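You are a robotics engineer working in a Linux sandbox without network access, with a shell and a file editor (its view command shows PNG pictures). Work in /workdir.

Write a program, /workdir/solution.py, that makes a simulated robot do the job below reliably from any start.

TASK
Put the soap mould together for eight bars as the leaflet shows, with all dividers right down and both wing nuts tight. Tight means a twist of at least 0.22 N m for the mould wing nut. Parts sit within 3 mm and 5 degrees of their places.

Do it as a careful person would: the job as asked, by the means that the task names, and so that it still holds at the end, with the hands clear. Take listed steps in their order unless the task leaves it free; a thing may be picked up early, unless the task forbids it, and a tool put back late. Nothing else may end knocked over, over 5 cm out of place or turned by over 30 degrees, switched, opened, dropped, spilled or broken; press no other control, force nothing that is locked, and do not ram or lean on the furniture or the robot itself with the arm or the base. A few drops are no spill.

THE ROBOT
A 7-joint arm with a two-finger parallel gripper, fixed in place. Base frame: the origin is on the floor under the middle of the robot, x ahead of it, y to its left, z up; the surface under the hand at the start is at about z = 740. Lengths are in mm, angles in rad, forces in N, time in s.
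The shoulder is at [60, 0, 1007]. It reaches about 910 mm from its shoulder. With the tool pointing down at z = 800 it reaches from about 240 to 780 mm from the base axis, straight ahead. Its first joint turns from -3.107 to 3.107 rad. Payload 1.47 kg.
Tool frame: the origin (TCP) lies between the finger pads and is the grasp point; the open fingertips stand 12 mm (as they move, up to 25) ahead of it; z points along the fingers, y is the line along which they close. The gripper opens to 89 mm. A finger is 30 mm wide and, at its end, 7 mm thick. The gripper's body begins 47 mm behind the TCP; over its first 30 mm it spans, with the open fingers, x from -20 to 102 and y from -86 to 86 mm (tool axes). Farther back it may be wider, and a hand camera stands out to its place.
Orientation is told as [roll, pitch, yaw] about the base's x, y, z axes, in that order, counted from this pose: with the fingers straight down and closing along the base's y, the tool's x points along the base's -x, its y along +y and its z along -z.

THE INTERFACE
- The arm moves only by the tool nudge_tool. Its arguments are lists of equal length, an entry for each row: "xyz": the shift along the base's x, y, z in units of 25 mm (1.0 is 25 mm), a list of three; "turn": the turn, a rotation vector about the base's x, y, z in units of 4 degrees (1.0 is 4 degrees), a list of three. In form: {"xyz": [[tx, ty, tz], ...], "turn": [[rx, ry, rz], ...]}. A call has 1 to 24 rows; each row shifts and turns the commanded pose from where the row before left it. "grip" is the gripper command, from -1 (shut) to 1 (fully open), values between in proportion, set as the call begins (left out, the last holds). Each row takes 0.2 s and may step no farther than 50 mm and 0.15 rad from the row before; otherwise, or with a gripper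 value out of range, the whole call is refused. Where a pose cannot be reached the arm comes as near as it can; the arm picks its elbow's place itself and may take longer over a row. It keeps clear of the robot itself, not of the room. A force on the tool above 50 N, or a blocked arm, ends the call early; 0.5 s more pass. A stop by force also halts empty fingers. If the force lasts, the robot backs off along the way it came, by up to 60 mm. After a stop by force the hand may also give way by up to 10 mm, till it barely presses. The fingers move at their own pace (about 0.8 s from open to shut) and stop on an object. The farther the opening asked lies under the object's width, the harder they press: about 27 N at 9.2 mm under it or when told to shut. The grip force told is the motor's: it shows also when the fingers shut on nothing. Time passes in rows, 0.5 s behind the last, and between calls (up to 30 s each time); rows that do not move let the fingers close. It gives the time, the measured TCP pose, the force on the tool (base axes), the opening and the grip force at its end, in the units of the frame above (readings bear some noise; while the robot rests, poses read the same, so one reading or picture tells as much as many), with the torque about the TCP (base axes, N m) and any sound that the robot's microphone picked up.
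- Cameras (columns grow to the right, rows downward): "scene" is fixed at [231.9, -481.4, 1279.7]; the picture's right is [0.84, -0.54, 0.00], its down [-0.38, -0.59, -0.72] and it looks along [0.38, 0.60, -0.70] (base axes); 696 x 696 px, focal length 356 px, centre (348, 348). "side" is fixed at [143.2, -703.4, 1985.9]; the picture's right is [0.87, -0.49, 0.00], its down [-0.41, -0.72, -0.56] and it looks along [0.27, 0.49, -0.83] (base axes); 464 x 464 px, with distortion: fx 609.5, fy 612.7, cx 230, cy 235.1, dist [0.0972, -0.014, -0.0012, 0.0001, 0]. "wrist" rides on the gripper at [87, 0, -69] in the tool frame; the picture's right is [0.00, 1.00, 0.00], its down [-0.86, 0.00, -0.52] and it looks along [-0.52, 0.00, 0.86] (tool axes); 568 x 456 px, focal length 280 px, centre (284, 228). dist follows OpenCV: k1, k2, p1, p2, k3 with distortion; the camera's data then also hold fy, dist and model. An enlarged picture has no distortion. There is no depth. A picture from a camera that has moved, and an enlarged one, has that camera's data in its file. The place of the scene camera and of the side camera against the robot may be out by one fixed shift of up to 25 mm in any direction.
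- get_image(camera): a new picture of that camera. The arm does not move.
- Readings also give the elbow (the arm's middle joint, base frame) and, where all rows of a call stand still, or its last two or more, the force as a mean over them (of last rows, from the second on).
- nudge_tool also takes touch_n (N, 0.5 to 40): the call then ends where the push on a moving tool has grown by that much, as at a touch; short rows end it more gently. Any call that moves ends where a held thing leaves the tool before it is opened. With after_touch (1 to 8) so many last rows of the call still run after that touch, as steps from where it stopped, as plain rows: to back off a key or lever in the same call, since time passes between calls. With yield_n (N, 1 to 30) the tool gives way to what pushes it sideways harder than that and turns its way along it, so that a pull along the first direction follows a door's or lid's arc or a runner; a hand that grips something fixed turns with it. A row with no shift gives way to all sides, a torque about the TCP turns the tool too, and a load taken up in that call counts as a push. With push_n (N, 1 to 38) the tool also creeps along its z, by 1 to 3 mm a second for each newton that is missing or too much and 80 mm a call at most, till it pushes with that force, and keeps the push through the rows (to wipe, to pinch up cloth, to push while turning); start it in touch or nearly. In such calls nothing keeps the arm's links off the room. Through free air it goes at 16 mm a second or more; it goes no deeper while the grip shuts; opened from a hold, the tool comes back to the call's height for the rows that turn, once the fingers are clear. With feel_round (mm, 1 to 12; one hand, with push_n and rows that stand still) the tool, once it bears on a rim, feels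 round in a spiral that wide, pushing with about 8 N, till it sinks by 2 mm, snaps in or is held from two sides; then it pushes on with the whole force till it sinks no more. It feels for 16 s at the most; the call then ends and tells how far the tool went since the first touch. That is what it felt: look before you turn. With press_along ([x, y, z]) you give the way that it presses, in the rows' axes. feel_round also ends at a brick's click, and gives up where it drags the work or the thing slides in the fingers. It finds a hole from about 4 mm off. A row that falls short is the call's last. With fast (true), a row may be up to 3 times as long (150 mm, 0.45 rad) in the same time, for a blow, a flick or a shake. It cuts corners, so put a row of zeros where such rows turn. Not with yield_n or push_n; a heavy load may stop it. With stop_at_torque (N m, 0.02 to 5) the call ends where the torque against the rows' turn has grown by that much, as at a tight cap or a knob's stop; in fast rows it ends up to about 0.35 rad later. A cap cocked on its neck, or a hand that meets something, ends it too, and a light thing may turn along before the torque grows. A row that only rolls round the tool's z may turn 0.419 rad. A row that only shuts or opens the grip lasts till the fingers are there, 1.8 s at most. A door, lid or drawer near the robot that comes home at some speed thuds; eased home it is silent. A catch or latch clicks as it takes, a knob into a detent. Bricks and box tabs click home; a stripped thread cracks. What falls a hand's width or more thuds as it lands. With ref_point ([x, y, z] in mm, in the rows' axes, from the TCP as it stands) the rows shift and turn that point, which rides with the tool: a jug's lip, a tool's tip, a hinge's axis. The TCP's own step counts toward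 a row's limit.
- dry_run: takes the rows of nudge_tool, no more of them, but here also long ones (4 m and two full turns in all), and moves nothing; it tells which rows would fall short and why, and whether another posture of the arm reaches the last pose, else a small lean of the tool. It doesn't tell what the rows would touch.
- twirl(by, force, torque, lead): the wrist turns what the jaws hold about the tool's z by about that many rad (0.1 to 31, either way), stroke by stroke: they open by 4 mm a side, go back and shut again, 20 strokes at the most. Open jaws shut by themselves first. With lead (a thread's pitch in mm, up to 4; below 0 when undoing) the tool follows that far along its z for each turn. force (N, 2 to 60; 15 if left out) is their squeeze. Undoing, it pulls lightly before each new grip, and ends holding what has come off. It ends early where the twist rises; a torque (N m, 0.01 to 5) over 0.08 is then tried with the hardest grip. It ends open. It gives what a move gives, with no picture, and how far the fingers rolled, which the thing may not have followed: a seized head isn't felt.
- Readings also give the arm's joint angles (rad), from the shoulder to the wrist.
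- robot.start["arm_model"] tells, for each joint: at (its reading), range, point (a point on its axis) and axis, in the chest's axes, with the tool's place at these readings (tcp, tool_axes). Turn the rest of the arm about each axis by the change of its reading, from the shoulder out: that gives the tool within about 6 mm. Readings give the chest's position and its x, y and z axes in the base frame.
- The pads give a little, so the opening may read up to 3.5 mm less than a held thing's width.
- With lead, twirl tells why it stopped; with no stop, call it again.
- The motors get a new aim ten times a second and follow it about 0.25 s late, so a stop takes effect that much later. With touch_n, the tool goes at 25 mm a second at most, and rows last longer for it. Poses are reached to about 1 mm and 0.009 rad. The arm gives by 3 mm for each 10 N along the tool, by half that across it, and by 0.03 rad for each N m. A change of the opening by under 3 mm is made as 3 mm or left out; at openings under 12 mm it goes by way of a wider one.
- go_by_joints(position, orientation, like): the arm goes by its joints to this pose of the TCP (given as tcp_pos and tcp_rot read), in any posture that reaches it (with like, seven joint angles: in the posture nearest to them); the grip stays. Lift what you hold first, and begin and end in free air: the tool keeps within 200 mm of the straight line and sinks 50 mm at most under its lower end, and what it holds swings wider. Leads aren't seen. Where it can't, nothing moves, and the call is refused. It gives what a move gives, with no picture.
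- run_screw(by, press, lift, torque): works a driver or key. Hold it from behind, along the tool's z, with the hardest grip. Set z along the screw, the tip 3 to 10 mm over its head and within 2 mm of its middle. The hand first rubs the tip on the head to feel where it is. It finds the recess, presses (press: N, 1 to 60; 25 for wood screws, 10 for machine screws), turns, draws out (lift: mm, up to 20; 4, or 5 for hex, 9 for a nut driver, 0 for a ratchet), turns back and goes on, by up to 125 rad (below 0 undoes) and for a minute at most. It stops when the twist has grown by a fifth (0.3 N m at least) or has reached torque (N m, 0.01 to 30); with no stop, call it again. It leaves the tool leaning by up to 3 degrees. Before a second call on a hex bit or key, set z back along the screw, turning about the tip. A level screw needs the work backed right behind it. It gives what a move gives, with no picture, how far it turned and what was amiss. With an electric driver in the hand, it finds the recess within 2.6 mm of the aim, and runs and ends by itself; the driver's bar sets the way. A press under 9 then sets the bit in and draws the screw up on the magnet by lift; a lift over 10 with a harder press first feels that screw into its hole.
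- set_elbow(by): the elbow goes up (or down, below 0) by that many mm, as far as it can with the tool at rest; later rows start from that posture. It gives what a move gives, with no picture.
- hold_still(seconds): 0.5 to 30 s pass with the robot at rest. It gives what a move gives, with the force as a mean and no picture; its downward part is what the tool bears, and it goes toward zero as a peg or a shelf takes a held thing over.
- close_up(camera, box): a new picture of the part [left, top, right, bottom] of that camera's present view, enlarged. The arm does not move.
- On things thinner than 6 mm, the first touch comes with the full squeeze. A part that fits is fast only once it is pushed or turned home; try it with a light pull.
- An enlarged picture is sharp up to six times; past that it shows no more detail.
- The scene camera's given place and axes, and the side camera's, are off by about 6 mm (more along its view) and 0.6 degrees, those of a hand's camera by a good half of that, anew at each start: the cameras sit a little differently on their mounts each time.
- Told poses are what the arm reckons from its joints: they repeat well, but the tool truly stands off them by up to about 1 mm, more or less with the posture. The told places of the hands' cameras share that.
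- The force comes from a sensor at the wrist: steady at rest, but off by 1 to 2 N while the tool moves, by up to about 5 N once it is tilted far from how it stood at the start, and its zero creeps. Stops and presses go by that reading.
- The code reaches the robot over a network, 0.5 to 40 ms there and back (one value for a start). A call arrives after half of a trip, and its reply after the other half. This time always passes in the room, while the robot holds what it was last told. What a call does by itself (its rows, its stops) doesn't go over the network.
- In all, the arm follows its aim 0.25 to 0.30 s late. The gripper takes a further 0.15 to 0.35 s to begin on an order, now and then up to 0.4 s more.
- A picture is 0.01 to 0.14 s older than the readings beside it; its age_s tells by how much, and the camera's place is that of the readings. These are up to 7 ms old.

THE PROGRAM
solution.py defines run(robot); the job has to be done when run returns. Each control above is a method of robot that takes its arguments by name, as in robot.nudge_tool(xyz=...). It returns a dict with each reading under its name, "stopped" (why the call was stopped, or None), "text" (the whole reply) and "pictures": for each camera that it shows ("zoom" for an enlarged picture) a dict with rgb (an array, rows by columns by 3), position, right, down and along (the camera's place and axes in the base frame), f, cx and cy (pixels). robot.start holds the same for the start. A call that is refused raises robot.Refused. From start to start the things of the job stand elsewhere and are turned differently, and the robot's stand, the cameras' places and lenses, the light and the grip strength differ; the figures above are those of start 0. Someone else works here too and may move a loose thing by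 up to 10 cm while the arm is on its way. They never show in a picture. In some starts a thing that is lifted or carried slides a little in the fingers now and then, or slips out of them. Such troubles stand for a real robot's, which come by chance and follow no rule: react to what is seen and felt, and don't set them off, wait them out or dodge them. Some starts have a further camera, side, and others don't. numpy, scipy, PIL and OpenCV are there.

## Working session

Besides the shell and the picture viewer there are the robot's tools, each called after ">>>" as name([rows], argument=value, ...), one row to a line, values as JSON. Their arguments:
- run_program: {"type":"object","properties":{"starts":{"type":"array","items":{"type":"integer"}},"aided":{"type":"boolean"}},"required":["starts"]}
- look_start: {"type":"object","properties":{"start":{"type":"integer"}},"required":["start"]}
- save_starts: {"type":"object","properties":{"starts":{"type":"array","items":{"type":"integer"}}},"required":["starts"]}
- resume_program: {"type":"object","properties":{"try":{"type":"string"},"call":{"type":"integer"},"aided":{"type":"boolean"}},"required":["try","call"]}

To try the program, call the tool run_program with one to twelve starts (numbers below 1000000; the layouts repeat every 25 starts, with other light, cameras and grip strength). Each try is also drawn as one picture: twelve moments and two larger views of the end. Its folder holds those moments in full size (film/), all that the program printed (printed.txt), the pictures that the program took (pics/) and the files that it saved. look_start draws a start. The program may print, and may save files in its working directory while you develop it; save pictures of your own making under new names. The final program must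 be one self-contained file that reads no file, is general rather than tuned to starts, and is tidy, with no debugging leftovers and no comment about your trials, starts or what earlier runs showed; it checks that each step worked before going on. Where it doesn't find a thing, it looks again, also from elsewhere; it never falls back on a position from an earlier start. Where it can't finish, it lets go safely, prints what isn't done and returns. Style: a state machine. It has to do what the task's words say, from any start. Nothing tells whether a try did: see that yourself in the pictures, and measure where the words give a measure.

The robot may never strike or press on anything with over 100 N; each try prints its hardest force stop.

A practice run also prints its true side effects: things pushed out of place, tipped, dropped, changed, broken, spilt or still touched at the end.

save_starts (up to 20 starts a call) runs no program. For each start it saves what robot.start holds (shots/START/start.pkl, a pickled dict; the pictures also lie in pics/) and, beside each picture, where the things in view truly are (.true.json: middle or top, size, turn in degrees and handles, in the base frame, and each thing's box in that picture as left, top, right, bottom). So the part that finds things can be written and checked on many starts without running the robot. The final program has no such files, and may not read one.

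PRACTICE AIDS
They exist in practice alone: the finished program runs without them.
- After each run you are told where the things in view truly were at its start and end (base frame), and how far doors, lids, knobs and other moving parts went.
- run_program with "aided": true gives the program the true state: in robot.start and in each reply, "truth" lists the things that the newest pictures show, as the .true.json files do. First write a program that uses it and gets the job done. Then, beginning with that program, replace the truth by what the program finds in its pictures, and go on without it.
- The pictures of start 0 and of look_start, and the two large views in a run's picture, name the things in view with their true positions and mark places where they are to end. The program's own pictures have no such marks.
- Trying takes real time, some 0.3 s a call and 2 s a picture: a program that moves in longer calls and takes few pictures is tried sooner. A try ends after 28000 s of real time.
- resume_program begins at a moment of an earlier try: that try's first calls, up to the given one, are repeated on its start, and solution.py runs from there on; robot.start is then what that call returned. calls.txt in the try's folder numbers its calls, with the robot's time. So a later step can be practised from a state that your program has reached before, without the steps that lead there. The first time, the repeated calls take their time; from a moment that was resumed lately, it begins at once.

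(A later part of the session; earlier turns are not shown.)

>>> run_program(starts=[0,1,2,3,5,6,7,8,9,10,11])

```text
start 0: the program ran to its end; ended at 717 s after 428 calls; force stops 0; side effects: none; picture: runs/021_start0/film.png
truly, at the start (base frame, mm): soap mould base middle [529.0, 79.0, 786.0], turned -11.0 degrees; long mould side middle [409.0, 455.0, 772.0], turned -46.0 degrees; long mould side middle [627.0, 248.0, 768.0], turned 178.0 degrees; short mould end middle [535.0, -137.0, 771.0], turned -180.0 degrees; short mould end middle [535.0, -313.0, 771.0], turned 0.0 degrees; long divider middle [535.0, 382.0, 771.0], turned -90.0 degrees; cross divider middle [535.0, -181.0, 771.0], turned 0.0 degrees; cross divider middle [535.0, -225.0, 771.0], turned 0.0 degrees; cross divider middle [535.0, -269.0, 771.0], turned 0.0 degrees; teal clamp bar middle [742.0, 292.0, 750.0], turned -3.0 degrees; teal clamp bar middle [740.0, -289.0, 750.0], turned 76.0 degrees; mould wing nut middle [533.0, -462.0, 748.0], turned 54.0 degrees; mould wing nut middle [550.0, -377.0, 748.0], turned -15.0 degrees
truly, at the end (base frame, mm): soap mould base middle [529.0, 79.0, 786.0], turned -10.0 degrees; long mould side middle [333.0, -276.0, 747.0], turned 134.0 degrees; long mould side middle [541.0, 145.0, 783.0], turned 169.0 degrees; short mould end middle [422.0, 100.0, 786.0], turned -101.0 degrees; short mould end middle [639.0, 58.0, 786.0], turned 83.0 degrees; long divider middle [533.0, 78.0, 786.0], turned 169.0 degrees; cross divider middle [535.0, -181.0, 771.0], turned 0.0 degrees; cross divider middle [535.0, -225.0, 771.0], turned 0.0 degrees; cross divider middle [535.0, -269.0, 771.0], turned 0.0 degrees; teal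 clamp bar middle [742.0, 292.0, 750.0], turned -3.0 degrees; teal clamp bar middle [740.0, -289.0, 750.0], turned 76.0 degrees; mould wing nut middle [533.0, -462.0, 748.0], turned 54.0 degrees; mould wing nut middle [550.0, -377.0, 748.0], turned -15.0 degrees
Setback: the long side has shifted in the fingers
Setback: the short end has shifted in the fingers
Setback: the mould is not as it was
Setback: the long divider has shifted in the fingers
Setback: the long side has shifted in the fingers
Setback: the part has left the fingers
Not to be found: short end
Not done: a long side, a short end, a cross divider, a cross divider, a cross divider, a clamp bar, a clamp bar, a wing nut, a wing nut

start 1: the program ran to its end; ended at 412 s after 231 calls; force stops 1, the hardest at 68 N; side effects: none; picture: runs/021_start1/film.png
truly, at the start (base frame, mm): soap mould base middle [590.0, -1.0, 786.0], turned 30.0 degrees; long mould side middle [729.0, 339.0, 768.0], turned -100.0 degrees; long mould side middle [381.0, 279.0, 772.0], turned -152.0 degrees; short mould end middle [535.0, -187.0, 771.0], turned -180.0 degrees; short mould end middle [535.0, -363.0, 771.0], turned 0.0 degrees; long divider middle [535.0, 332.0, 771.0], turned -90.0 degrees; cross divider middle [535.0, -231.0, 771.0], turned 0.0 degrees; cross divider middle [535.0, -275.0, 771.0], turned 0.0 degrees; cross divider middle [535.0, -319.0, 771.0], turned 0.0 degrees; teal clamp bar middle [636.0, 307.0, 750.0], turned -93.0 degrees; teal clamp bar middle [708.0, -234.0, 750.0], turned -165.0 degrees; mould wing nut middle [530.0, -491.0, 748.0], turned 10.0 degrees; mould wing nut middle [477.0, -424.0, 749.0], turned 20.0 degrees
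truly, at the end (base frame, mm): soap mould base middle [588.0, -2.0, 786.0], turned 30.0 degrees; long mould side middle [631.0, 174.0, 747.0], turned 22.0 degrees; long mould side middle [565.0, 34.0, 768.0], turned -154.0 degrees; short mould end middle [535.0, -187.0, 771.0], turned -180.0 degrees; short mould end middle [535.0, -363.0, 771.0], turned 0.0 degrees; long divider middle [535.0, 332.0, 771.0], turned -90.0 degrees; cross divider middle [535.0, -231.0, 771.0], turned 0.0 degrees; cross divider middle [535.0, -275.0, 771.0], turned 0.0 degrees; cross divider middle [535.0, -319.0, 771.0], turned 0.0 degrees; teal clamp bar middle [636.0, 307.0, 750.0], turned -93.0 degrees; teal clamp bar middle [708.0, -234.0, 750.0], turned -165.0 degrees; mould wing nut middle [530.0, -491.0, 748.0], turned 10.0 degrees; mould wing nut middle [477.0, -424.0, 749.0], turned 20.0 degrees
Setback: the long side has shifted in the fingers
Setback: the long side has shifted in the fingers
Setback: the way down was blocked: stopped in row 12: the force on the tool passed its limit at 68 N (the readings are from after the stop); the commanded pose is now the measured one
Setback: the long side has shifted in the fingers
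Setback: the long side has shifted in the fingers
Setback: the mould is not as it was
Setback: the long side has shifted in the fingers
Setback: the long side has shifted in the fingers
Setback: the long side has shifted in the fingers
Setback: the long side has shifted in the fingers
Setback: the long side has shifted in the fingers
Setback: the long side has shifted in the fingers
Setback: the part has left the fingers
Not done: a long side, a long side, a short end, a short end, the long divider, a cross divider, a cross divider, a cross divider, a clamp bar, a clamp bar, a wing nut, a wing nut

start 2: the program ran to its end; ended at 725 s after 448 calls; force stops 0; side effects: none; picture: runs/021_start2/film.png
truly, at the start (base frame, mm): soap mould base middle [586.0, 31.0, 786.0], turned -87.0 degrees; long mould side middle [485.0, 332.0, 774.0], turned -90.0 degrees; long mould side middle [354.0, 214.0, 768.0], turned -118.0 degrees; short mould end middle [535.0, -187.0, 771.0], turned -180.0 degrees; short mould end middle [535.0, -363.0, 771.0], turned 0.0 degrees; long divider middle [535.0, 332.0, 771.0], turned -90.0 degrees; cross divider middle [535.0, -231.0, 771.0], turned 0.0 degrees; cross divider middle [535.0, -275.0, 771.0], turned 0.0 degrees; cross divider middle [535.0, -319.0, 771.0], turned 0.0 degrees; teal clamp bar middle [780.0, 247.0, 750.0], turned 19.0 degrees; teal clamp bar middle [672.0, -227.0, 750.0], turned -84.0 degrees; mould wing nut middle [395.0, -508.0, 748.0], turned -56.0 degrees; mould wing nut middle [600.0, -423.0, 748.0], turned -49.0 degrees
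truly, at the end (base frame, mm): soap mould base middle [571.0, 29.0, 786.0], turned -93.0 degrees; long mould side middle [639.0, 26.0, 783.0], turned 87.0 degrees; long mould side middle [504.0, 32.0, 783.0], turned -93.0 degrees; short mould end middle [576.0, 137.0, 786.0], turned 177.0 degrees; short mould end middle [567.0, -79.0, 786.0], turned -3.0 degrees; long divider middle [571.0, 29.0, 786.0], turned -93.0 degrees; cross divider middle [569.0, -23.0, 786.0], turned -3.0 degrees; cross divider middle [571.0, 29.0, 786.0], turned -3.0 degrees; cross divider middle [574.0, 81.0, 786.0], turned -3.0 degrees; teal clamp bar middle [578.0, 152.0, 813.0], turned -3.0 degrees; teal clamp bar middle [620.0, -240.0, 752.0], turned -79.0 degrees; mould wing nut middle [395.0, -508.0, 748.0], turned -56.0 degrees; mould wing nut middle [600.0, -423.0, 748.0], turned -49.0 degrees
Setback: the long side has shifted in the fingers
Setback: the long side has shifted in the fingers
Setback: the mould is not as it was
Setback: the long side has shifted in the fingers
Setback: the long side has shifted in the fingers
Not to be found: clamp bar
Not done: a clamp bar, a wing nut, a wing nut

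start 3: the program ran to its end; ended at 487 s after 252 calls; force stops 0; side effects: none; picture: runs/021_start3/film.png
truly, at the start (base frame, mm): soap mould base middle [518.0, 84.0, 786.0], turned 178.0 degrees; long mould side middle [437.0, 350.0, 768.0], turned -97.0 degrees; long mould side middle [635.0, 432.0, 774.0], turned 90.0 degrees; short mould end middle [585.0, -87.0, 771.0], turned -180.0 degrees; short mould end middle [585.0, -263.0, 771.0], turned 0.0 degrees; long divider middle [585.0, 432.0, 771.0], turned -90.0 degrees; cross divider middle [585.0, -131.0, 771.0], turned 0.0 degrees; cross divider middle [585.0, -175.0, 771.0], turned 0.0 degrees; cross divider middle [585.0, -219.0, 771.0], turned 0.0 degrees; teal clamp bar middle [783.0, 211.0, 750.0], turned -17.0 degrees; teal clamp bar middle [758.0, -153.0, 750.0], turned 70.0 degrees; mould wing nut middle [597.0, -394.0, 748.0], turned -18.0 degrees; mould wing nut middle [597.0, -295.0, 747.0], turned -167.0 degrees
truly, at the end (base frame, mm): soap mould base middle [518.0, 84.0, 786.0], turned 178.0 degrees; long mould side middle [520.0, 151.0, 783.0], turned 178.0 degrees; long mould side middle [366.0, -448.0, 768.0], turned -30.0 degrees; short mould end middle [585.0, -87.0, 771.0], turned -180.0 degrees; short mould end middle [585.0, -263.0, 771.0], turned 0.0 degrees; long divider middle [585.0, 432.0, 771.0], turned -90.0 degrees; cross divider middle [585.0, -131.0, 771.0], turned 0.0 degrees; cross divider middle [585.0, -175.0, 771.0], turned 0.0 degrees; cross divider middle [585.0, -219.0, 771.0], turned 0.0 degrees; teal clamp bar middle [783.0, 211.0, 750.0], turned -17.0 degrees; teal clamp bar middle [758.0, -153.0, 750.0], turned 70.0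 degrees; mould wing nut middle [597.0, -394.0, 748.0], turned -18.0 degrees; mould wing nut middle [597.0, -295.0, 747.0], turned -167.0 degrees
Setback: the long side has shifted in the fingers
Setback: the long side has shifted in the fingers
Setback: the long side has shifted in the fingers
Setback: the long side has shifted in the fingers
Setback: the long side has shifted in the fingers
Setback: the long side has shifted in the fingers
Setback: the long side has shifted in the fingers
Setback: the long side has shifted in the fingers
Setback: the long side has shifted in the fingers
Setback: the long side has shifted in the fingers
Setback: the long side has shifted in the fingers
Setback: the long side has shifted in the fingers
Setback: the long side has shifted in the fingers
Not done: a long side, a short end, a short end, the long divider, a cross divider, a cross divider, a cross divider, a clamp bar, a clamp bar, a wing nut, a wing nut

start 5: the program ran to its end; ended at 601 s after 381 calls; force stops 1, the hardest at 54 N; side effects: none; picture: runs/021_start5/film.png
truly, at the start (base frame, mm): soap mould base middle [602.0, 12.0, 786.0], turned -5.0 degrees; long mould side middle [435.0, 448.0, 768.0], turned -120.0 degrees; long mould side middle [379.0, 68.0, 768.0], turned -105.0 degrees; short mould end middle [535.0, -187.0, 771.0], turned -180.0 degrees; short mould end middle [535.0, -363.0, 771.0], turned 0.0 degrees; long divider middle [535.0, 332.0, 771.0], turned -90.0 degrees; cross divider middle [535.0, -231.0, 771.0], turned 0.0 degrees; cross divider middle [535.0, -275.0, 771.0], turned 0.0 degrees; cross divider middle [535.0, -319.0, 771.0], turned 0.0 degrees; teal clamp bar middle [767.0, 226.0, 750.0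], turned 74.0 degrees; teal clamp bar middle [845.0, -190.0, 750.0], turned 20.0 degrees; mould wing nut middle [345.0, -333.0, 748.0], turned 177.0 degrees; mould wing nut middle [398.0, -301.0, 748.0], turned 9.0 degrees
truly, at the end (base frame, mm): soap mould base middle [620.0, 10.0, 786.0], turned -5.0 degrees; long mould side middle [627.0, 77.0, 783.0], turned 175.0 degrees; long mould side middle [614.0, -57.0, 783.0], turned -5.0 degrees; short mould end middle [512.0, 21.0, 786.0], turned -95.0 degrees; short mould end middle [728.0, -1.0, 786.0], turned 85.0 degrees; long divider middle [621.0, 10.0, 786.0], turned 174.0 degrees; cross divider middle [672.0, 5.0, 786.0], turned -95.0 degrees; cross divider middle [620.0, 10.0, 786.0], turned -95.0 degrees; cross divider middle [569.0, 16.0, 786.0], turned -95.0 degrees; teal clamp bar middle [803.0, 18.0, 750.0], turned 71.0 degrees; teal clamp bar middle [742.0, -1.0, 813.0], turned 85.0 degrees; mould wing nut middle [345.0, -333.0, 748.0], turned 177.0 degrees; mould wing nut middle [398.0, -301.0, 748.0], turned 9.0 degrees; soap mould leaflet middle [939.0, 108.0, 873.0], turned -84.0 degrees
Setback: the clamp bar has shifted in the fingers
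Setback: the part has left the fingers
Setback: the base of the mould is not to be seen
There is no way to take hold of a clamp bar
Not done: a clamp bar, a wing nut, a wing nut

start 6: the program ran to its end; ended at 7110 s after 5752 calls; force stops 0; side effects: none; picture: runs/021_start6/film.png
truly, at the start (base frame, mm): soap mould base middle [546.0, 3.0, 786.0], turned 89.0 degrees; long mould side middle [286.0, 143.0, 768.0], turned -67.0 degrees; long mould side middle [585.0, 332.0, 774.0], turned 90.0 degrees; short mould end middle [535.0, -187.0, 771.0], turned -180.0 degrees; short mould end middle [535.0, -363.0, 771.0], turned 0.0 degrees; long divider middle [535.0, 332.0, 771.0], turned -90.0 degrees; cross divider middle [535.0, -231.0, 771.0], turned 0.0 degrees; cross divider middle [535.0, -275.0, 771.0], turned 0.0 degrees; cross divider middle [535.0, -319.0, 771.0], turned 0.0 degrees; teal clamp bar middle [671.0, 317.0, 750.0], turned -74.0 degrees; teal clamp bar middle [695.0, -182.0, 750.0], turned 103.0 degrees; mould wing nut middle [441.0, -416.0, 748.0], turned 148.0 degrees; mould wing nut middle [583.0, -480.0, 748.0], turned -19.0 degrees
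truly, at the end (base frame, mm): soap mould base middle [544.0, 3.0, 786.0], turned 88.0 degrees; long mould side middle [477.0, 6.0, 783.0], turned -92.0 degrees; long mould side middle [611.0, 2.0, 783.0], turned 88.0 degrees; short mould end middle [548.0, 111.0, 786.0], turned 178.0 degrees; short mould end middle [541.0, -104.0, 786.0], turned -2.0 degrees; long divider middle [544.0, 4.0, 786.0], turned -92.0 degrees; cross divider middle [543.0, -48.0, 786.0], turned -2.0 degrees; cross divider middle [544.0, 3.0, 786.0], turned -2.0 degrees; cross divider middle [546.0, 56.0, 786.0], turned -2.0 degrees; teal clamp bar middle [540.0, -118.0, 813.0], turned 178.0 degrees; teal clamp bar middle [547.0, 126.0, 813.0], turned 178.0 degrees; mould wing nut middle [441.0, -416.0, 748.0], turned 148.0 degrees; mould wing nut middle [330.0, 190.0, 749.0], turned -83.0 degrees
Setback: the long side has shifted in the fingers
Setback: the fingers have not closed on the wing nut
Setback: the fingers have not closed on the wing nut
Setback: the fingers have not closed on the wing nut
Setback: the fingers have not closed on the wing nut
Setback: the fingers have not closed on the wing nut
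Setback: the fingers have not closed on the wing nut
Setback: the fingers have not closed on the wing nut
Setback: the wing nut does not find its stud
Setback: the wing nut does not find its stud
Setback: the wing nut does not find its stud
Setback: the wing nut does not find its stud
Setback: the wing nut does not find its stud
Not done: a wing nut, a wing nut

start 7: the program ran to its end; ended at 1623 s after 1150 calls; force stops 0; side effects: none; picture: runs/021_start7/film.png
truly, at the start (base frame, mm): soap mould base middle [395.0, 27.0, 786.0], turned -24.0 degrees; long mould side middle [409.0, 212.0, 768.0], turned -1.0 degrees; long mould side middle [409.0, 416.0, 768.0], turned -119.0 degrees; short mould end middle [535.0, -137.0, 771.0], turned -180.0 degrees; short mould end middle [535.0, -313.0, 771.0], turned 0.0 degrees; long divider middle [535.0, 382.0, 771.0], turned -90.0 degrees; cross divider middle [535.0, -181.0, 771.0], turned 0.0 degrees; cross divider middle [535.0, -225.0, 771.0], turned 0.0 degrees; cross divider middle [535.0, -269.0, 771.0], turned 0.0 degrees; teal clamp bar middle [759.0, 388.0, 750.0], turned 16.0 degrees; teal clamp bar middle [722.0, -317.0, 750.0], turned -124.0 degrees; mould wing nut middle [487.0, -409.0, 748.0], turned -21.0 degrees; mould wing nut middle [589.0, -387.0, 748.0], turned 143.0 degrees
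truly, at the end (base frame, mm): soap mould base middle [393.0, 27.0, 786.0], turned -24.0 degrees; long mould side middle [366.0, -35.0, 783.0], turned -24.0 degrees; long mould side middle [421.0, 88.0, 783.0], turned 156.0 degrees; short mould end middle [295.0, 71.0, 786.0], turned -114.0 degrees; short mould end middle [491.0, -17.0, 786.0], turned 66.0 degrees; long divider middle [393.0, 26.0, 786.0], turned 156.0 degrees; cross divider middle [440.0, 6.0, 786.0], turned -114.0 degrees; cross divider middle [346.0, 48.0, 786.0], turned 66.0 degrees; cross divider middle [393.0, 26.0, 786.0], turned 66.0 degrees; teal clamp bar middle [504.0, -22.0, 813.0], turned 66.0 degrees; teal clamp bar middle [282.0, 76.0, 813.0], turned -114.0 degrees; mould wing nut middle [362.0, -447.0, 749.0], turned -71.0 degrees; mould wing nut middle [589.0, -387.0, 748.0], turned 143.0 degrees
Setback: a clamp bar is not where it was
Setback: the wing nut does not find its stud
Setback: the wing nut has tipped in the fingers
Setback: the wing nut does not find its stud
Setback: the wing nut does not find its stud
Setback: the wing nut has tipped in the fingers
Setback: the wing nut does not find its stud
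Setback: the wing nut has tipped in the fingers
Setback: the wing nut has tipped in the fingers
Setback: the wing nut does not find its stud
Setback: the wing nut does not find its stud
Setback: the wing nut has tipped in the fingers
Setback: the wing nut does not find its stud
Not done: a wing nut, a wing nut

start 8: the program ran to its end; ended at 508 s after 247 calls; force stops 0; side effects: mould side1 on the floor; picture: runs/021_start8/film.png
truly, at the start (base frame, mm): soap mould base middle [484.0, 200.0, 786.0], turned -167.0 degrees; long mould side middle [402.0, 368.0, 768.0], turned -175.0 degrees; long mould side middle [585.0, 532.0, 774.0], turned 90.0 degrees; short mould end middle [535.0, 13.0, 771.0], turned -180.0 degrees; short mould end middle [535.0, -163.0, 771.0], turned 0.0 degrees; long divider middle [535.0, 532.0, 771.0], turned -90.0 degrees; cross divider middle [535.0, -31.0, 771.0], turned 0.0 degrees; cross divider middle [535.0, -75.0, 771.0], turned 0.0 degrees; cross divider middle [535.0, -119.0, 771.0], turned 0.0 degrees; teal clamp bar middle [740.0, 408.0, 750.0], turned 56.0 degrees; teal clamp bar middle [664.0, -96.0, 750.0], turned 73.0 degrees; mould wing nut middle [319.0, -240.0, 748.0], turned -46.0 degrees; mould wing nut middle [731.0, -261.0, 748.0], turned -88.0 degrees
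truly, at the end (base frame, mm): soap mould base middle [484.0, 200.0, 786.0], turned -167.0 degrees; long mould side middle [469.0, 265.0, 783.0], turned -167.0 degrees; long mould side middle [592.0, -734.0, 14.0], turned 136.0 degrees; short mould end middle [535.0, 13.0, 771.0], turned -180.0 degrees; short mould end middle [535.0, -163.0, 771.0], turned 0.0 degrees; long divider middle [535.0, 532.0, 771.0], turned -90.0 degrees; cross divider middle [535.0, -31.0, 771.0], turned 0.0 degrees; cross divider middle [535.0, -75.0, 771.0], turned 0.0 degrees; cross divider middle [535.0, -119.0, 771.0], turned 0.0 degrees; teal clamp bar middle [740.0, 408.0, 750.0], turned 56.0 degrees; teal clamp bar middle [664.0, -96.0, 750.0], turned 73.0 degrees; mould wing nut middle [319.0, -240.0, 748.0], turned -46.0 degrees; mould wing nut middle [731.0, -261.0, 748.0], turned -88.0 degrees
Setback: the long side has shifted in the fingers
Setback: the long side has shifted in the fingers
Setback: the long side has shifted in the fingers
Setback: the long side has shifted in the fingers
Setback: the long side has shifted in the fingers
Setback: the long side has shifted in the fingers
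Setback: the long side has shifted in the fingers
Setback: the long side has shifted in the fingers
Setback: the long side has shifted in the fingers
Setback: the long side has shifted in the fingers
Setback: the long side has shifted in the fingers
Setback: the long side has shifted in the fingers
Setback: the long side has shifted in the fingers
Not done: a long side, a short end, a short end, the long divider, a cross divider, a cross divider, a cross divider, a clamp bar, a clamp bar, a wing nut, a wing nut

start 9: the program ran to its end; ended at 1065 s after 677 calls; force stops 0; side effects: none; picture: runs/021_start9/film.png
truly, at the start (base frame, mm): soap mould base middle [446.0, 84.0, 786.0], turned 4.0 degrees; long mould side middle [435.0, 406.0, 768.0], turned -90.0 degrees; long mould side middle [585.0, 382.0, 774.0], turned 90.0 degrees; short mould end middle [535.0, -137.0, 771.0], turned -180.0 degrees; short mould end middle [535.0, -313.0, 771.0], turned 0.0 degrees; long divider middle [535.0, 382.0, 771.0], turned -90.0 degrees; cross divider middle [535.0, -181.0, 771.0], turned 0.0 degrees; cross divider middle [535.0, -225.0, 771.0], turned 0.0 degrees; cross divider middle [535.0, -269.0, 771.0], turned 0.0 degrees; teal clamp bar middle [673.0, 317.0, 750.0], turned -86.0 degrees; teal clamp bar middle [825.0, -237.0, 750.0], turned -151.0 degrees; mould wing nut middle [311.0, -374.0, 748.0], turned -107.0 degrees; mould wing nut middle [345.0, -254.0, 748.0], turned -106.0 degrees
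truly, at the end (base frame, mm): soap mould base middle [449.0, 85.0, 786.0], turned 4.0 degrees; long mould side middle [445.0, 152.0, 783.0], turned -176.0 degrees; long mould side middle [453.0, 18.0, 783.0], turned 4.0 degrees; short mould end middle [341.0, 78.0, 786.0], turned -86.0 degrees; short mould end middle [557.0, 92.0, 786.0], turned 94.0 degrees; long divider middle [449.0, 84.0, 786.0], turned -176.0 degrees; cross divider middle [397.0, 82.0, 786.0], turned 94.0 degrees; cross divider middle [501.0, 88.0, 786.0], turned 94.0 degrees; cross divider middle [449.0, 84.0, 786.0], turned -86.0 degrees; teal clamp bar middle [327.0, 78.0, 813.0], turned -86.0 degrees; teal clamp bar middle [570.0, 93.0, 813.0], turned -86.0 degrees; mould wing nut middle [570.0, 93.0, 832.0], turned 74.0 degrees; mould wing nut middle [327.0, 77.0, 832.0], turned 68.0 degrees
Setback: the cross divider has shifted in the fingers
Setback: the clamp bar has shifted in the fingers

start 10: the program ran to its end; ended at 1475 s after 1037 calls; force stops 0; side effects: none; picture: runs/021_start10/film.png
truly, at the start (base frame, mm): soap mould base middle [457.0, 117.0, 786.0], turned -168.0 degrees; long mould side middle [392.0, 412.0, 768.0], turned -55.0 degrees; long mould side middle [585.0, 432.0, 774.0], turned 90.0 degrees; short mould end middle [535.0, -87.0, 771.0], turned -180.0 degrees; short mould end middle [535.0, -263.0, 771.0], turned 0.0 degrees; long divider middle [535.0, 432.0, 771.0], turned -90.0 degrees; cross divider middle [535.0, -131.0, 771.0], turned 0.0 degrees; cross divider middle [535.0, -175.0, 771.0], turned 0.0 degrees; cross divider middle [535.0, -219.0, 771.0], turned 0.0 degrees; teal clamp bar middle [756.0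, 399.0, 750.0], turned -139.0 degrees; teal clamp bar middle [711.0, -161.0, 750.0], turned 2.0 degrees; mould wing nut middle [502.0, -363.0, 748.0], turned 96.0 degrees; mould wing nut middle [684.0, -255.0, 748.0], turned 130.0 degrees
truly, at the end (base frame, mm): soap mould base middle [457.0, 117.0, 786.0], turned -169.0 degrees; long mould side middle [444.0, 183.0, 783.0], turned -169.0 degrees; long mould side middle [471.0, 52.0, 783.0], turned 11.0 degrees; short mould end middle [351.0, 96.0, 786.0], turned -78.0 degrees; short mould end middle [563.0, 140.0, 786.0], turned 102.0 degrees; long divider middle [457.0, 118.0, 786.0], turned -168.0 degrees; cross divider middle [508.0, 129.0, 786.0], turned 102.0 degrees; cross divider middle [458.0, 117.0, 786.0], turned 102.0 degrees; cross divider middle [406.0, 108.0, 786.0], turned 102.0 degrees; teal clamp bar middle [577.0, 141.0, 813.0], turned -78.0 degrees; teal clamp bar middle [337.0, 93.0, 813.0], turned 102.0 degrees; mould wing nut middle [337.0, 93.0, 832.0], turned -104.0 degrees; mould wing nut middle [354.0, -347.0, 747.0], turned -146.0 degrees
Setback: a wing nut is not where it was
Setback: the fingers have not closed on the wing nut
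Setback: the fingers have not closed on the wing nut
Setback: the fingers have not closed on the wing nut
Setback: the fingers have not closed on the wing nut
Setback: the fingers have not closed on the wing nut
Setback: the fingers have not closed on the wing nut
Setback: the fingers have not closed on the wing nut
Setback: the fingers have not closed on the wing nut
Setback: the fingers have not closed on the wing nut
Setback: the fingers have not closed on the wing nut
Setback: the fingers have not closed on the wing nut
Setback: the fingers have not closed on the wing nut
Not done: a wing nut

start 11: the program ran to its end; ended at 1158 s after 765 calls; force stops 0; side effects: none; picture: runs/021_start11/film.png
truly, at the start (base frame, mm): soap mould base middle [655.0, -10.0, 786.0], turned 8.0 degrees; long mould side middle [406.0, 245.0, 768.0], turned -101.0 degrees; long mould side middle [585.0, 332.0, 774.0], turned 90.0 degrees; short mould end middle [535.0, -187.0, 771.0], turned -180.0 degrees; short mould end middle [535.0, -363.0, 771.0], turned 0.0 degrees; long divider middle [535.0, 332.0, 771.0], turned -90.0 degrees; cross divider middle [535.0, -231.0, 771.0], turned 0.0 degrees; cross divider middle [535.0, -275.0, 771.0], turned 0.0 degrees; cross divider middle [535.0, -319.0, 771.0], turned 0.0 degrees; teal clamp bar middle [712.0, 243.0, 750.0], turned -21.0 degrees; teal clamp bar middle [718.0, -301.0, 750.0], turned -137.0 degrees; mould wing nut middle [464.0, -431.0, 748.0], turned -34.0 degrees; mould wing nut middle [541.0, -472.0, 749.0], turned -21.0 degrees
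truly, at the end (base frame, mm): soap mould base middle [655.0, -9.0, 786.0], turned 8.0 degrees; long mould side middle [646.0, 57.0, 783.0], turned -172.0 degrees; long mould side middle [665.0, -76.0, 783.0], turned 8.0 degrees; short mould end middle [548.0, -25.0, 786.0], turned -82.0 degrees; short mould end middle [763.0, 5.0, 786.0], turned 98.0 degrees; long divider middle [655.0, -10.0, 786.0], turned -172.0 degrees; cross divider middle [603.0, -16.0, 786.0], turned -82.0 degrees; cross divider middle [707.0, -2.0, 786.0], turned -82.0 degrees; cross divider middle [656.0, -10.0, 786.0], turned -82.0 degrees; teal clamp bar middle [535.0, -27.0, 813.0], turned -82.0 degrees; teal clamp bar middle [775.0, 7.0, 813.0], turned 98.0 degrees; mould wing nut middle [297.0, -336.0, 749.0], turned -178.0 degrees; mould wing nut middle [541.0, -472.0, 749.0], turned -21.0 degrees
Setback: the part has left the fingers
Setback: the long side has shifted in the fingers
Setback: the short end has shifted in the fingers
Setback: the short end has shifted in the fingers
Setback: the short end has shifted in the fingers
Setback: the short end has shifted in the fingers
Setback: the short end has shifted in the fingers
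Setback: the short end has shifted in the fingers
Setback: the short end has shifted in the fingers
Setback: the part has left the fingers
Setback: the part has left the fingers
Setback: the fingers have not closed on the wing nut
Setback: the part has left the fingers
Not done: a wing nut, a wing nut
```

```bash
cd /workdir && for s in 3 8; do echo "--- $s"; W=150 ./lg runs/021_start$s | grep -E '^(==|!!| fit| best)' | sed -n '14,48p' | cut -c1-130; done
```

```text
--- 3
 best v[0, 1, 2, 3, 4, 5, 6] SE 414/418 e68 [585.09 -86.82 795.82 | 0.13 -0.14 180.00] d[-1.42 -1.1 -0.18 0.13 -0.14 0.01]
 best v[0, 1, 2, 3, 4, 5, 6] SE 264/417 e1 [555.67 -86.77 795.97 | -0.08 -0.00 -0.09] d[-0.12 -1.11 -0.03 0 -0.13 179.98]
 best v[0, 1, 2, 3, 4, 5, 6] LD 456/467 e73 [585.22 431.43 796.17 | 0.02 -0.11 90.00] d[-0.1 -0.51 0.17 0.02 -0.11 0.07]
 best v[0, 1, 2, 3, 4, 5, 6] LD 318/438 e7 [585.40 458.96 795.47 | -0.01 0.02 -90.04] d[0.71 0.38 -0.53 -0.01 0.02 -0.02]
 best v[0, 1, 2, 3, 4, 5, 6] CD 356/365 e23 [584.89 -130.83 795.84 | -0.01 0.10 -0.09] d[-0.22 -0.18 -0.16 -0.01 0.1 -0.]
 best v[0, 1, 2, 3, 4, 5, 6] CD 308/311 e27 [584.71 -174.73 795.58 | 0.01 -0.00 179.99] d[0.28 0.73 -0.42 0.01 0 -0.41]
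 best v[0, 1, 2, 3, 4, 5, 6] CD 308/311 e27 [584.72 -174.74 795.58 | 0.01 -0.00 179.99] d[0.63 0.31 -0.42 0.01 0 0.]
 best v[0, 1, 2, 3, 4, 5, 6] CD 396/399 e24 [584.88 -218.91 795.68 | 0.02 -0.03 179.97] d[-0.67 0.6 -0.32 0.02 -0.03 -0.26]
 best v[0, 1, 2, 3, 4, 5, 6] CD 397/399 e25 [584.88 -218.90 795.65 | -0.02 0.03 -0.02] d[0.15 -0.33 -0.35 -0.02 0.03 -0.13]
 best v[0, 1, 2, 3, 4, 5, 6] CD 355/365 e23 [584.91 -130.83 795.84 | -0.01 0.10 -0.09] d[-0.01 -0.47 -0.16 -0.01 0.1 -0.1]
== choose #33
== approach #33 LS c0.0 seat
 best v[9] LS 179/179 e33 [437.73 349.62 796.14 | 0.02 0.04 -97.00] d[0.01 0.18 -0.21 -0.04 0.07 0.05]
== take #38
== carry #42
 fit v[10] LS* 77/113 e18 d[0.79 -0.15 -0.4 0 -0.27 0.05]
== reset_grip #46
!! Setback: the long side has shifted in the fingers
 best v[11] LS 104/113 e18 [-0.78 -0.21 -3.13 | 180.00 0.04 179.89] d[0.78 -0.21 0.08 0 -0.04 0.11]
== carry #55
 fit v[12] LS* 90/113 e18 d[0.61 -0.07 -0.58 0 -0.6 0.04]
 fit v[13] B 340/340 e30 d[-0.45 -0.5 -0.11 0 0.01 -0.03]
 fit v[13] B 340/340 e30 d[0.02 0 -0.02 -0.01 0.01 -0.]; LS* 94/113 e18 d[0.55 -0.04 0 0. 0 0.03]
== touch_off #59
 fit v[14] B 206/206 e4 d[-0.12 -0.21 -0.03 0 -0.02 0.05]
 fit v[14] B 206/206 e4 d[-0.06 -0.01 -0.01 0 -0.01 0.01]; LS* 101/111 e18 d[-0.65 0.09 0 0 0 -0.05]
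== enter #64
== sink #69
 fit v[15] B 319/320 e30 d[0.53 0.13 0.09 0.01 0.09 -0.16]
 fit v[15] B 320/321 e30 d[-0.05 -0.04 -0.07 -0.02 -0.02 0.06]; LS 178/181 e30 d[-0.08 -0.09 0.01 0 0. -0.17]
== choose #76
== approach #76 LS c1.3 seat
 best v[16] LS 181/181 e33 [635.28 431.88 801.61 | 0.10 0.23 90.09] d[0.36 0.09 0.13 0.01 0.1 0.2]
== take #81
== carry #85
--- 8
 best v[0, 1, 2, 3, 4, 5, 6] SE 332/360 e48 [532.76 -164.34 796.64 | -0.04 0.24 -0.17] d[1.63 2.16 0.64 -0.04 0.24 0.07]
 best v[0, 1, 2, 3, 4, 5, 6] SE 247/342 e0 [546.16 -164.40 796.51 | 0.04 -0.34 179.80] d[-0.32 1.95 0.51 -0.53 -0.06 -179.71]
 best v[0, 1, 2, 3, 4, 5, 6] LD 345/354 e60 [534.98 530.69 795.35 | 0.02 -0.12 -90.11] d[0.13 0.35 -0.65 0.02 -0.12 -0.]
 best v[0, 1, 2, 3, 4, 5, 6] LD 279/368 e1 [534.89 520.96 795.61 | -0.02 0.31 89.85] d[2.36 -0.27 -0.39 -0.02 0.31 -0.03]
 best v[0, 1, 2, 3, 4, 5, 6] CD 363/374 e18 [533.17 -120.23 796.15 | -0.01 0.35 -0.16] d[0.2 -0.14 0.15 -0.01 0.35 -0.16]
 best v[0, 1, 2, 3, 4, 5, 6] CD 356/369 e27 [533.41 -76.35 795.74 | 0.03 -0.23 179.87] d[-0.21 0.37 -0.26 0.03 -0.23 -0.04]
 best v[0, 1, 2, 3, 4, 5, 6] CD 311/342 e21 [533.75 -32.43 795.69 | 0.02 -0.20 179.91] d[-0.17 0.02 -0.31 0.02 -0.2 0.11]
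 best v[0, 1, 2, 3, 4, 5, 6] CD 357/369 e27 [533.41 -76.36 795.74 | -0.03 0.23 -0.13] d[0.15 -0.25 -0.26 -0.03 0.23 -0.02]
 best v[0, 1, 2, 3, 4, 5, 6] CD 311/342 e21 [533.76 -32.44 795.69 | -0.02 0.21 -0.09] d[0.13 -0.19 -0.31 -0.02 0.21 -0.04]
 best v[0, 1, 2, 3, 4, 5, 6] CD 356/369 e27 [533.40 -76.35 795.74 | 0.03 -0.23 179.87] d[-0.02 0.32 -0.26 0.03 -0.23 -0.]
== choose #33
== approach #33 LS c0.0 seat
 best v[9] LS 178/181 e30 [401.34 366.89 795.48 | 0.16 -0.02 -174.73] d[0.25 -0.25 0.08 0.01 0.09 -0.07]
== take #38
== carry #42
 fit v[10] LS* 52/114 e12 d[-1.25 0.07 2.09 0 1.04 -0.]
== reset_grip #45
!! Setback: the long side has shifted in the fingers
 best v[11] LS 29/115 e18 [-0.19 0.12 -3.31 | -180.00 0.01 -179.91] d[0.19 0.12 0.25 0 -0.01 -0.09]
== carry #55
 fit v[12] LS* 59/114 e18 d[-1.12 0.08 1.34 0 0.6 0.01]
== reset_grip #58
!! Setback: the long side has shifted in the fingers
 best v[13] LS 29/115 e18 [-0.25 0.11 -3.28 | -180.00 0.02 -179.90] d[0.05 0.11 0.22 0 -0.02 -0.1]
== carry #68
 fit v[14] LS* 57/114 e15 d[-1.3 0.08 1.39 0 0.51 0.02]
== reset_grip #71
!! Setback: the long side has shifted in the fingers
 best v[15] LS 39/112 e3 [6.13 0.06 -3.04 | -180.00 0.01 -179.87] d[-6.38 0.06 -0.01 0 -0.01 -0.13]
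== carry #80
 fit v[16] LS* 31/108 e0 d[-0.03 0.02 2.21 0 0.05 -0.]
== reset_grip #83
!! Setback: the long side has shifted in the fingers
 best v[17] LS 41/116 e4 [19.76 0.06 -3.02 | -180.00 0.00 -179.93] d[-13.63 0.06 -0.04 0 0 -0.07]
== carry #93
```

```bash
cd /workdir && ./sv 3 1 021_start3:10 021_start8:10 021_start8:11n 021_start8:12n 021_start3:17 021_start1:10 && W=150 ./lg runs/021_start3 | grep -E '^(==|!!| fit| best)' | sed -n '49,58p' | cut -c1-130
```

```text
 fit v[17] LS* 56/99 e12 d[0.65 -0.07 1.06 0 -0.74 0.06]
== reset_grip #89
!! Setback: the long side has shifted in the fingers
 best v[18] LS 94/100 e18 [2.94 -0.04 -0.79 | -179.98 -8.03 -0.16] d[-0.67 0.04 0.04 0 0.03 0.16]
== carry #100
 fit v[19] LS* 62/101 e15 d[0.91 -0.16 1.92 0 -1.54 -0.11]
== reset_grip #103
!! Setback: the long side has shifted in the fingers
 best v[20] LS 94/100 e18 [2.94 -0.06 -0.78 | -179.98 -8.03 -0.17] d[0.01 0.06 0.04 0 0.03 0.17]
== carry #113
```

View /workdir/tmp/a.png

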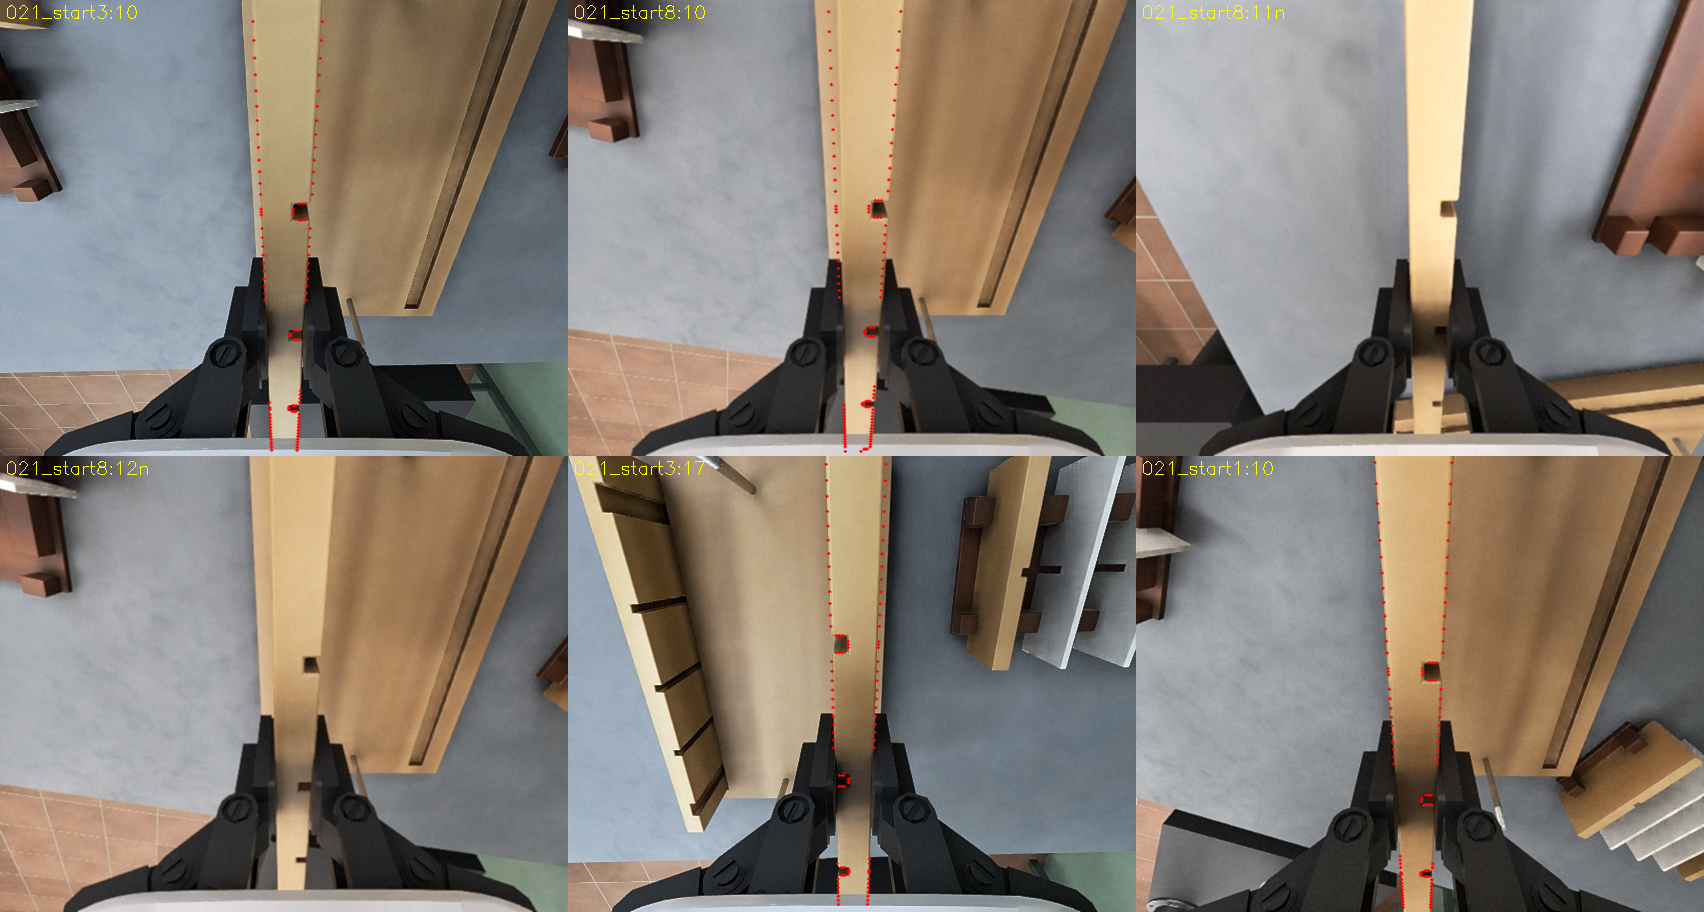

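```bash
cd /workdir && W=150 ./lg runs/021_start7 | awk '/== study_nut/{c=1} c' | grep -E '^(==|!!| nut)' | head -34 | cut -c1-110;  W=150 ./lg runs/021_start7 | awk '/== carry_nut/{c++} c==1' | head -24 | cut -c1-250
```

```text
== study_nut #353
 nut search [64] 0.98 [489.67 -400.31 748.42 | 93.98 -3.66 -20.65] 
 nut fit [64, 65] 0.96 [490.17 -400.34 748.14 | 92.09 -0.81 -21.56] 
== take_nut #362
 nut fit [66] 0.96 [-22.20 0.30 20.31 | -92.60 0.06 -90.55] held
== put_nut_down #371
 nut fit [67] 0.95 [-22.58 0.24 20.86 | -92.42 0.41 -90.30] held
== study_nut #379
 nut search [68] 0.87 [380.12 -381.68 740.28 | -2.04 0.37 40.16] 
 nut fit [68, 69] 0.89 [380.98 -381.29 740.40 | -2.33 -1.80 39.78] 
== take_nut #387
 nut fit [70] 0.95 [-0.77 -0.03 25.76 | 177.27 -2.27 -178.56] held
== carry_nut #395
 nut fit [72] 0.66 [-0.27 -0.13 22.68 | 175.17 4.80 -174.71] held
!! Setback: the wing nut does not find its stud
== recover #449
== put_nut_down #451
 nut fit [73] 0.95 [0.31 0.05 24.79 | 177.08 -3.08 -178.22] held
== study_nut #461
 nut search [74] 0.86 [341.63 -336.90 740.43 | -3.18 0.39 42.02] 
 nut fit [74, 75] 0.90 [342.04 -336.62 740.38 | -2.67 -0.74 41.35] 
== take_nut #469
 nut fit [76] 0.95 [-0.88 -0.08 26.46 | 176.99 -2.11 -178.88] held
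== carry_nut #479
 nut fit [78] 0.66 [-0.19 -0.25 23.12 | 174.34 5.08 -174.91] held
!! Setback: the wing nut has tipped in the fingers
== recover #486
== put_nut_down #488
 nut fit [79] 0.95 [0.31 0.06 25.37 | 177.36 -2.61 -178.41] held
== study_nut #499
 nut search [80] 0.87 [341.60 -337.16 740.44 | -3.22 0.40 42.59] 
 nut fit [80, 81] 0.91 [341.68 -336.76 740.33 | -2.24 -0.87 42.25] 
== take_nut #507
 nut fit [82] 0.95 [-0.80 0.05 26.35 | 177.78 -1.87 -178.30] held
== carry_nut #395
 #396 n24 p 502.9 -121.8 878.2 F 0.1 -0.3 -0.1 M 0.05 0.01 0.00 o15.6 
 #397 n8 p 505.1 -21.8 878.1 F 0.1 0.0 -0.4 M 0.02 0.04 0.00 o15.6 e -1.0 0.4 -0.6
 #398 s by=100 p 505.6 -21.6 878.2 F 0.0 -0.3 -0.3 M 0.05 -0.02 0.01 o15.6 
 #399 n1 p 505.8 -22.3 865.3 F 0.1 -0.3 -0.1 M 0.06 0.00 0.00 o15.6 e -0.3 -0.1 -0.8
 fit v[71] B 39/58 e0 d[-0.49 -0.12 0.29 0.02 -0.01 -0.06]
 fit v[71] B 41/58 e0 d[-0.06 -0.22 0.18 -0.02 0 0.]; LS 50/54 e6 d[0.06 0.24 0 0 0 -0.02]; LS 77/87 e8 d[-0.26 -0.07 -0.01 -0.01 0 0.01]; SE 44/44 e7
 nut fit [72] 0.66 [-0.27 -0.13 22.68 | 175.17 4.80 -174.71] held
 #402 n1 p 507.3 -23.3 856.7 F 0.0 -0.4 -0.3 M 0.03 0.02 0.01 o15.6 e 0.4 -0.6 -0.8
 #403 n12 touch=3 p 507.0 -23.4 854.2 F 0.3 -0.5 -1.2 M 0.04 0.03 0.01 o15.6 TOUCH5: e 0.1 -0.7 -0.0
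 #404 n1 p 507.5 -23.3 857.9 F -0.1 -0.4 0.6 M 0.08 -0.02 -0.01 o15.6 e 0.6 -0.6 0.4
 #405 n1 p 506.2 -22.2 858.2 F 0.2 -0.3 -0.4 M 0.06 0.01 -0.02 o15.6 e 0.3 0.0 0.7
 #406 n12 touch=3 p 506.5 -23.0 854.2 F 0.7 -0.8 0.4 M 0.02 0.00 -0.01 o15.6 TOUCH9: e 0.6 -0.8 -0.0
 #407 n1 p 506.1 -22.5 857.7 F 1.0 -1.1 0.1 M 0.01 -0.03 -0.01 o15.6 e 0.2 -0.3 0.2
 #408 n1 p 506.2 -23.5 857.6 F 0.5 0.2 0.0 M 0.03 0.04 0.00 o15.6 e 0.2 -0.2 0.1
 #409 n12 touch=3 p 506.5 -23.5 854.3 F 0.2 0.0 0.5 M 0.03 0.01 0.00 o15.6 TOUCH8: e 0.5 -0.2 -0.0
 #410 n1 p 506.5 -23.7 857.3 F 0.1 -0.1 -0.2 M 0.03 0.00 -0.01 o15.6 e 0.5 -0.4 -0.2
 #411 n1 p 507.0 -24.1 857.3 F -0.6 0.6 0.4 M 0.06 0.01 -0.01 o15.6 e -0.0 -0.3 -0.2
 #412 n12 touch=3 p 506.8 -24.0 857.1 F -0.1 0.5 -0.2 M 0.02 0.02 -0.01 o15.6 TOUCH4: e -0.2 -0.2 0.0
 #413 n1 p 506.8 -24.0 857.2 F -0.2 0.1 -0.5 M 0.05 0.01 -0.01 o15.6 e -0.2 -0.2 -0.3
 #414 n1 p 508.4 -23.9 858.4 F -0.6 -0.3 0.4 M 0.05 0.03 0.00 o15.6 e 0.5 -0.8 0.9
 #415 n12 touch=3 p 508.2 -23.8 858.2 F 0.0 0.0 0.0 M 0.03 0.02 0.00 o15.6 TOUCH3: e 0.3 -0.7 0.7
 #416 n1 p 508.3 -23.9 858.3 F 0.0 -0.1 -0.2 M 0.04 0.02 -0.01 o15.6 e 0.4 -0.8 0.8
 #417 n1 p 508.3 -22.6 858.2 F 0.1 -0.5 -0.2 M 0.03 0.02 0.00 o15.6 e 0.5 -0.6 0.7
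```

```bash
cd /workdir && for s in 6 10 11; do echo "--- $s"; W=150 ./lg runs/021_start$s | awk '/== study_nut/{c=1} c' | grep -E '^(!!| nut)' | cut -c1-90 | sed -e 's/Setback: //' | head -22; done; ./sv 3 1 021_start7:70 021_start7:72 021_start7:71
```

```text
--- 6
 nut search [61] 0.98 [586.11 -470.22 748.46 | 94.24 -3.80 -18.84] 
 nut fit [61, 62] 0.96 [586.28 -470.17 748.06 | 91.61 0.03 -19.12] 
 nut fit [63] 0.96 [-22.28 0.32 21.87 | -89.74 -8.73 -90.14] held
 nut fit [64] 0.96 [-22.23 0.20 21.90 | -89.27 -7.43 -89.35] held
 nut search [65] 0.92 [397.82 -358.64 741.96 | 12.41 -7.61 3.30] 
 nut fit [65, 66] 0.66 [397.70 -358.76 742.66 | 19.52 -4.35 -2.25] 
 nut fit [67] 0.67 [-2.44 -0.15 25.86 | -169.05 9.62 -10.86] held
 nut fit [68] 0.63 [-2.88 -0.49 25.95 | -168.19 9.79 -11.81] held
 nut search [69] 0.93 [351.12 -336.94 750.93 | 114.01 -5.83 -58.48] 
 nut fit [69, 70] 0.94 [350.80 -337.78 753.49 | 126.84 -5.18 -61.15] 
 nut fit [71] 0.92 [-12.57 0.77 14.88 | -53.26 3.33 -89.29] held
 nut fit [72] 0.92 [-12.88 0.73 15.29 | -53.84 2.74 -89.81] held
 nut search [73] 0.96 [350.51 -340.59 748.09 | 92.11 20.15 46.32] 
 nut fit [73, 74] 0.93 [350.83 -340.47 747.90 | 90.80 19.56 46.55] 
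 nut fit [75] 0.96 [-0.68 9.39 20.37 | -89.26 -21.42 178.73] held
 nut fit [76] 0.95 [-1.72 9.63 21.49 | -88.58 -21.40 178.89] held
 nut search [77] 0.96 [343.98 -335.18 748.35 | 93.86 20.11 37.07] 
 nut fit [77, 78] 0.92 [343.70 -336.53 747.79 | 86.88 16.17 37.08] 
 nut fit [79] 0.97 [-2.41 -8.84 20.59 | -92.16 -16.28 -0.81] held
 nut fit [80] 0.98 [-2.73 -8.79 20.94 | -91.97 -16.83 -0.77] held
 nut search [81] 0.96 [340.47 -336.47 747.78 | 89.70 -19.36 40.46] 
 nut fit [81, 82] 0.96 [340.14 -336.54 747.98 | 91.42 -20.40 40.74] 
--- 10
 nut search [59] 0.98 [676.45 -261.63 748.30 | 93.22 -3.61 130.37] 
 nut fit [59, 60] 0.95 [676.52 -262.05 748.19 | 92.40 1.76 130.75] 
 nut fit [61] 0.96 [-21.86 -0.22 20.40 | -92.62 0.40 -88.77] held
 nut fit [62] 0.95 [-22.62 -0.23 21.22 | -92.72 0.18 -88.89] held
 nut search [63] 0.89 [314.03 -298.99 740.59 | 1.39 4.08 45.08] 
 nut fit [63, 64] 0.57 [317.37 -297.38 742.56 | -19.13 0.91 58.75] 
!! a wing nut is not where it was
 nut search [69] 0.98 [492.58 -364.20 748.33 | 93.36 3.59 95.39] 
 nut fit [69, 70] 0.97 [492.65 -364.48 747.96 | 90.99 0.21 96.03] 
 nut fit [71] 0.96 [-22.12 0.07 20.46 | -92.41 0.23 -90.10] held
 nut fit [72] 0.95 [-22.59 0.08 21.04 | -92.28 -0.18 -90.34] held
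 nut search [73] 0.87 [456.60 -396.24 740.38 | -2.79 0.34 46.21] 
 nut fit [73, 74] 0.90 [456.96 -395.61 740.41 | -2.23 -1.99 45.80] 
 nut fit [75] 0.95 [-0.46 -0.10 26.86 | 176.37 -2.57 -176.92] held
 nut fit [77] 0.96 [-0.44 -0.03 26.86 | 176.51 -2.80 -177.33] held
 nut search [78] 0.96 [321.18 -285.34 748.20 | 92.71 -19.05 -62.38] 
 nut fit [78, 79] 0.96 [321.73 -286.74 748.29 | 93.15 16.78 -65.26] 
 nut fit [80] 0.97 [-0.92 -9.19 19.57 | -89.88 -16.41 0.71] held
 nut fit [81] 0.98 [-1.17 -9.15 19.90 | -90.20 -17.38 0.37] held
 nut search [82] 0.94 [346.82 -339.09 751.08 | 115.38 5.08 41.48] 
 nut fit [82, 83] 0.95 [347.09 -339.82 752.51 | 126.34 1.49 42.50] 
 nut fit [84] 0.94 [-13.07 -0.09 16.04 | -58.01 -0.56 -89.94] held
--- 11
 nut search [89] 0.98 [468.39 -423.34 748.29 | 93.13 -3.11 -33.85] 
 nut fit [89, 90] 0.96 [468.47 -423.26 748.05 | 91.54 0.40 -34.05] 
 nut fit [91] 0.90 [-21.24 0.27 19.34 | -91.48 -0.10 -89.64] held
 nut fit [92] 0.96 [-22.26 0.12 20.93 | -92.64 0.61 -88.94] held
 nut search [93] 0.88 [336.54 -284.29 741.57 | 2.16 11.48 59.76] 
 nut fit [93, 94] 0.61 [336.27 -283.76 741.11 | 1.95 7.94 58.01] 
!! the fingers have not closed on the wing nut
 nut search [99] 0.96 [343.17 -285.48 748.16 | 92.42 18.06 -98.36] 
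 nut fit [99, 100] 0.95 [343.25 -284.60 747.98 | 91.27 -19.02 -95.97] 
 nut fit [101] 0.97 [-0.21 -8.93 20.43 | -89.16 21.46 1.13] held
 nut fit [102] 0.96 [-1.22 -8.99 21.43 | -88.45 21.49 1.08] held
 nut search [103] 0.96 [341.87 -334.34 748.00 | 91.45 -19.84 -42.41] 
 nut fit [103, 104] 0.94 [342.15 -335.01 747.97 | 91.26 -19.21 -43.23] 
 nut fit [105] 0.96 [-1.03 -8.96 19.59 | -88.39 20.90 1.35] held
 nut fit [106] 0.94 [-1.93 -9.09 20.53 | -86.86 21.15 1.97] held
 nut search [107] 0.94 [339.64 -342.28 750.99 | 114.44 4.69 -43.33] 
 nut fit [107, 108] 0.96 [338.76 -342.43 752.34 | 125.01 2.19 -42.25] 
 nut fit [109] 0.91 [-12.78 -0.05 15.15 | -52.42 -0.84 -89.25] held
 nut fit [110] 0.91 [-13.08 -0.02 15.47 | -52.97 -1.37 -89.96] held
 nut search [111] 0.94 [348.55 -344.84 751.04 | 114.96 -4.72 44.23] 
 nut fit [111, 112] 0.96 [349.43 -344.97 752.18 | 125.11 -1.41 43.47] 
 nut fit [113] 0.93 [-12.15 0.35 14.28 | -52.68 0.66 -89.70] held
```

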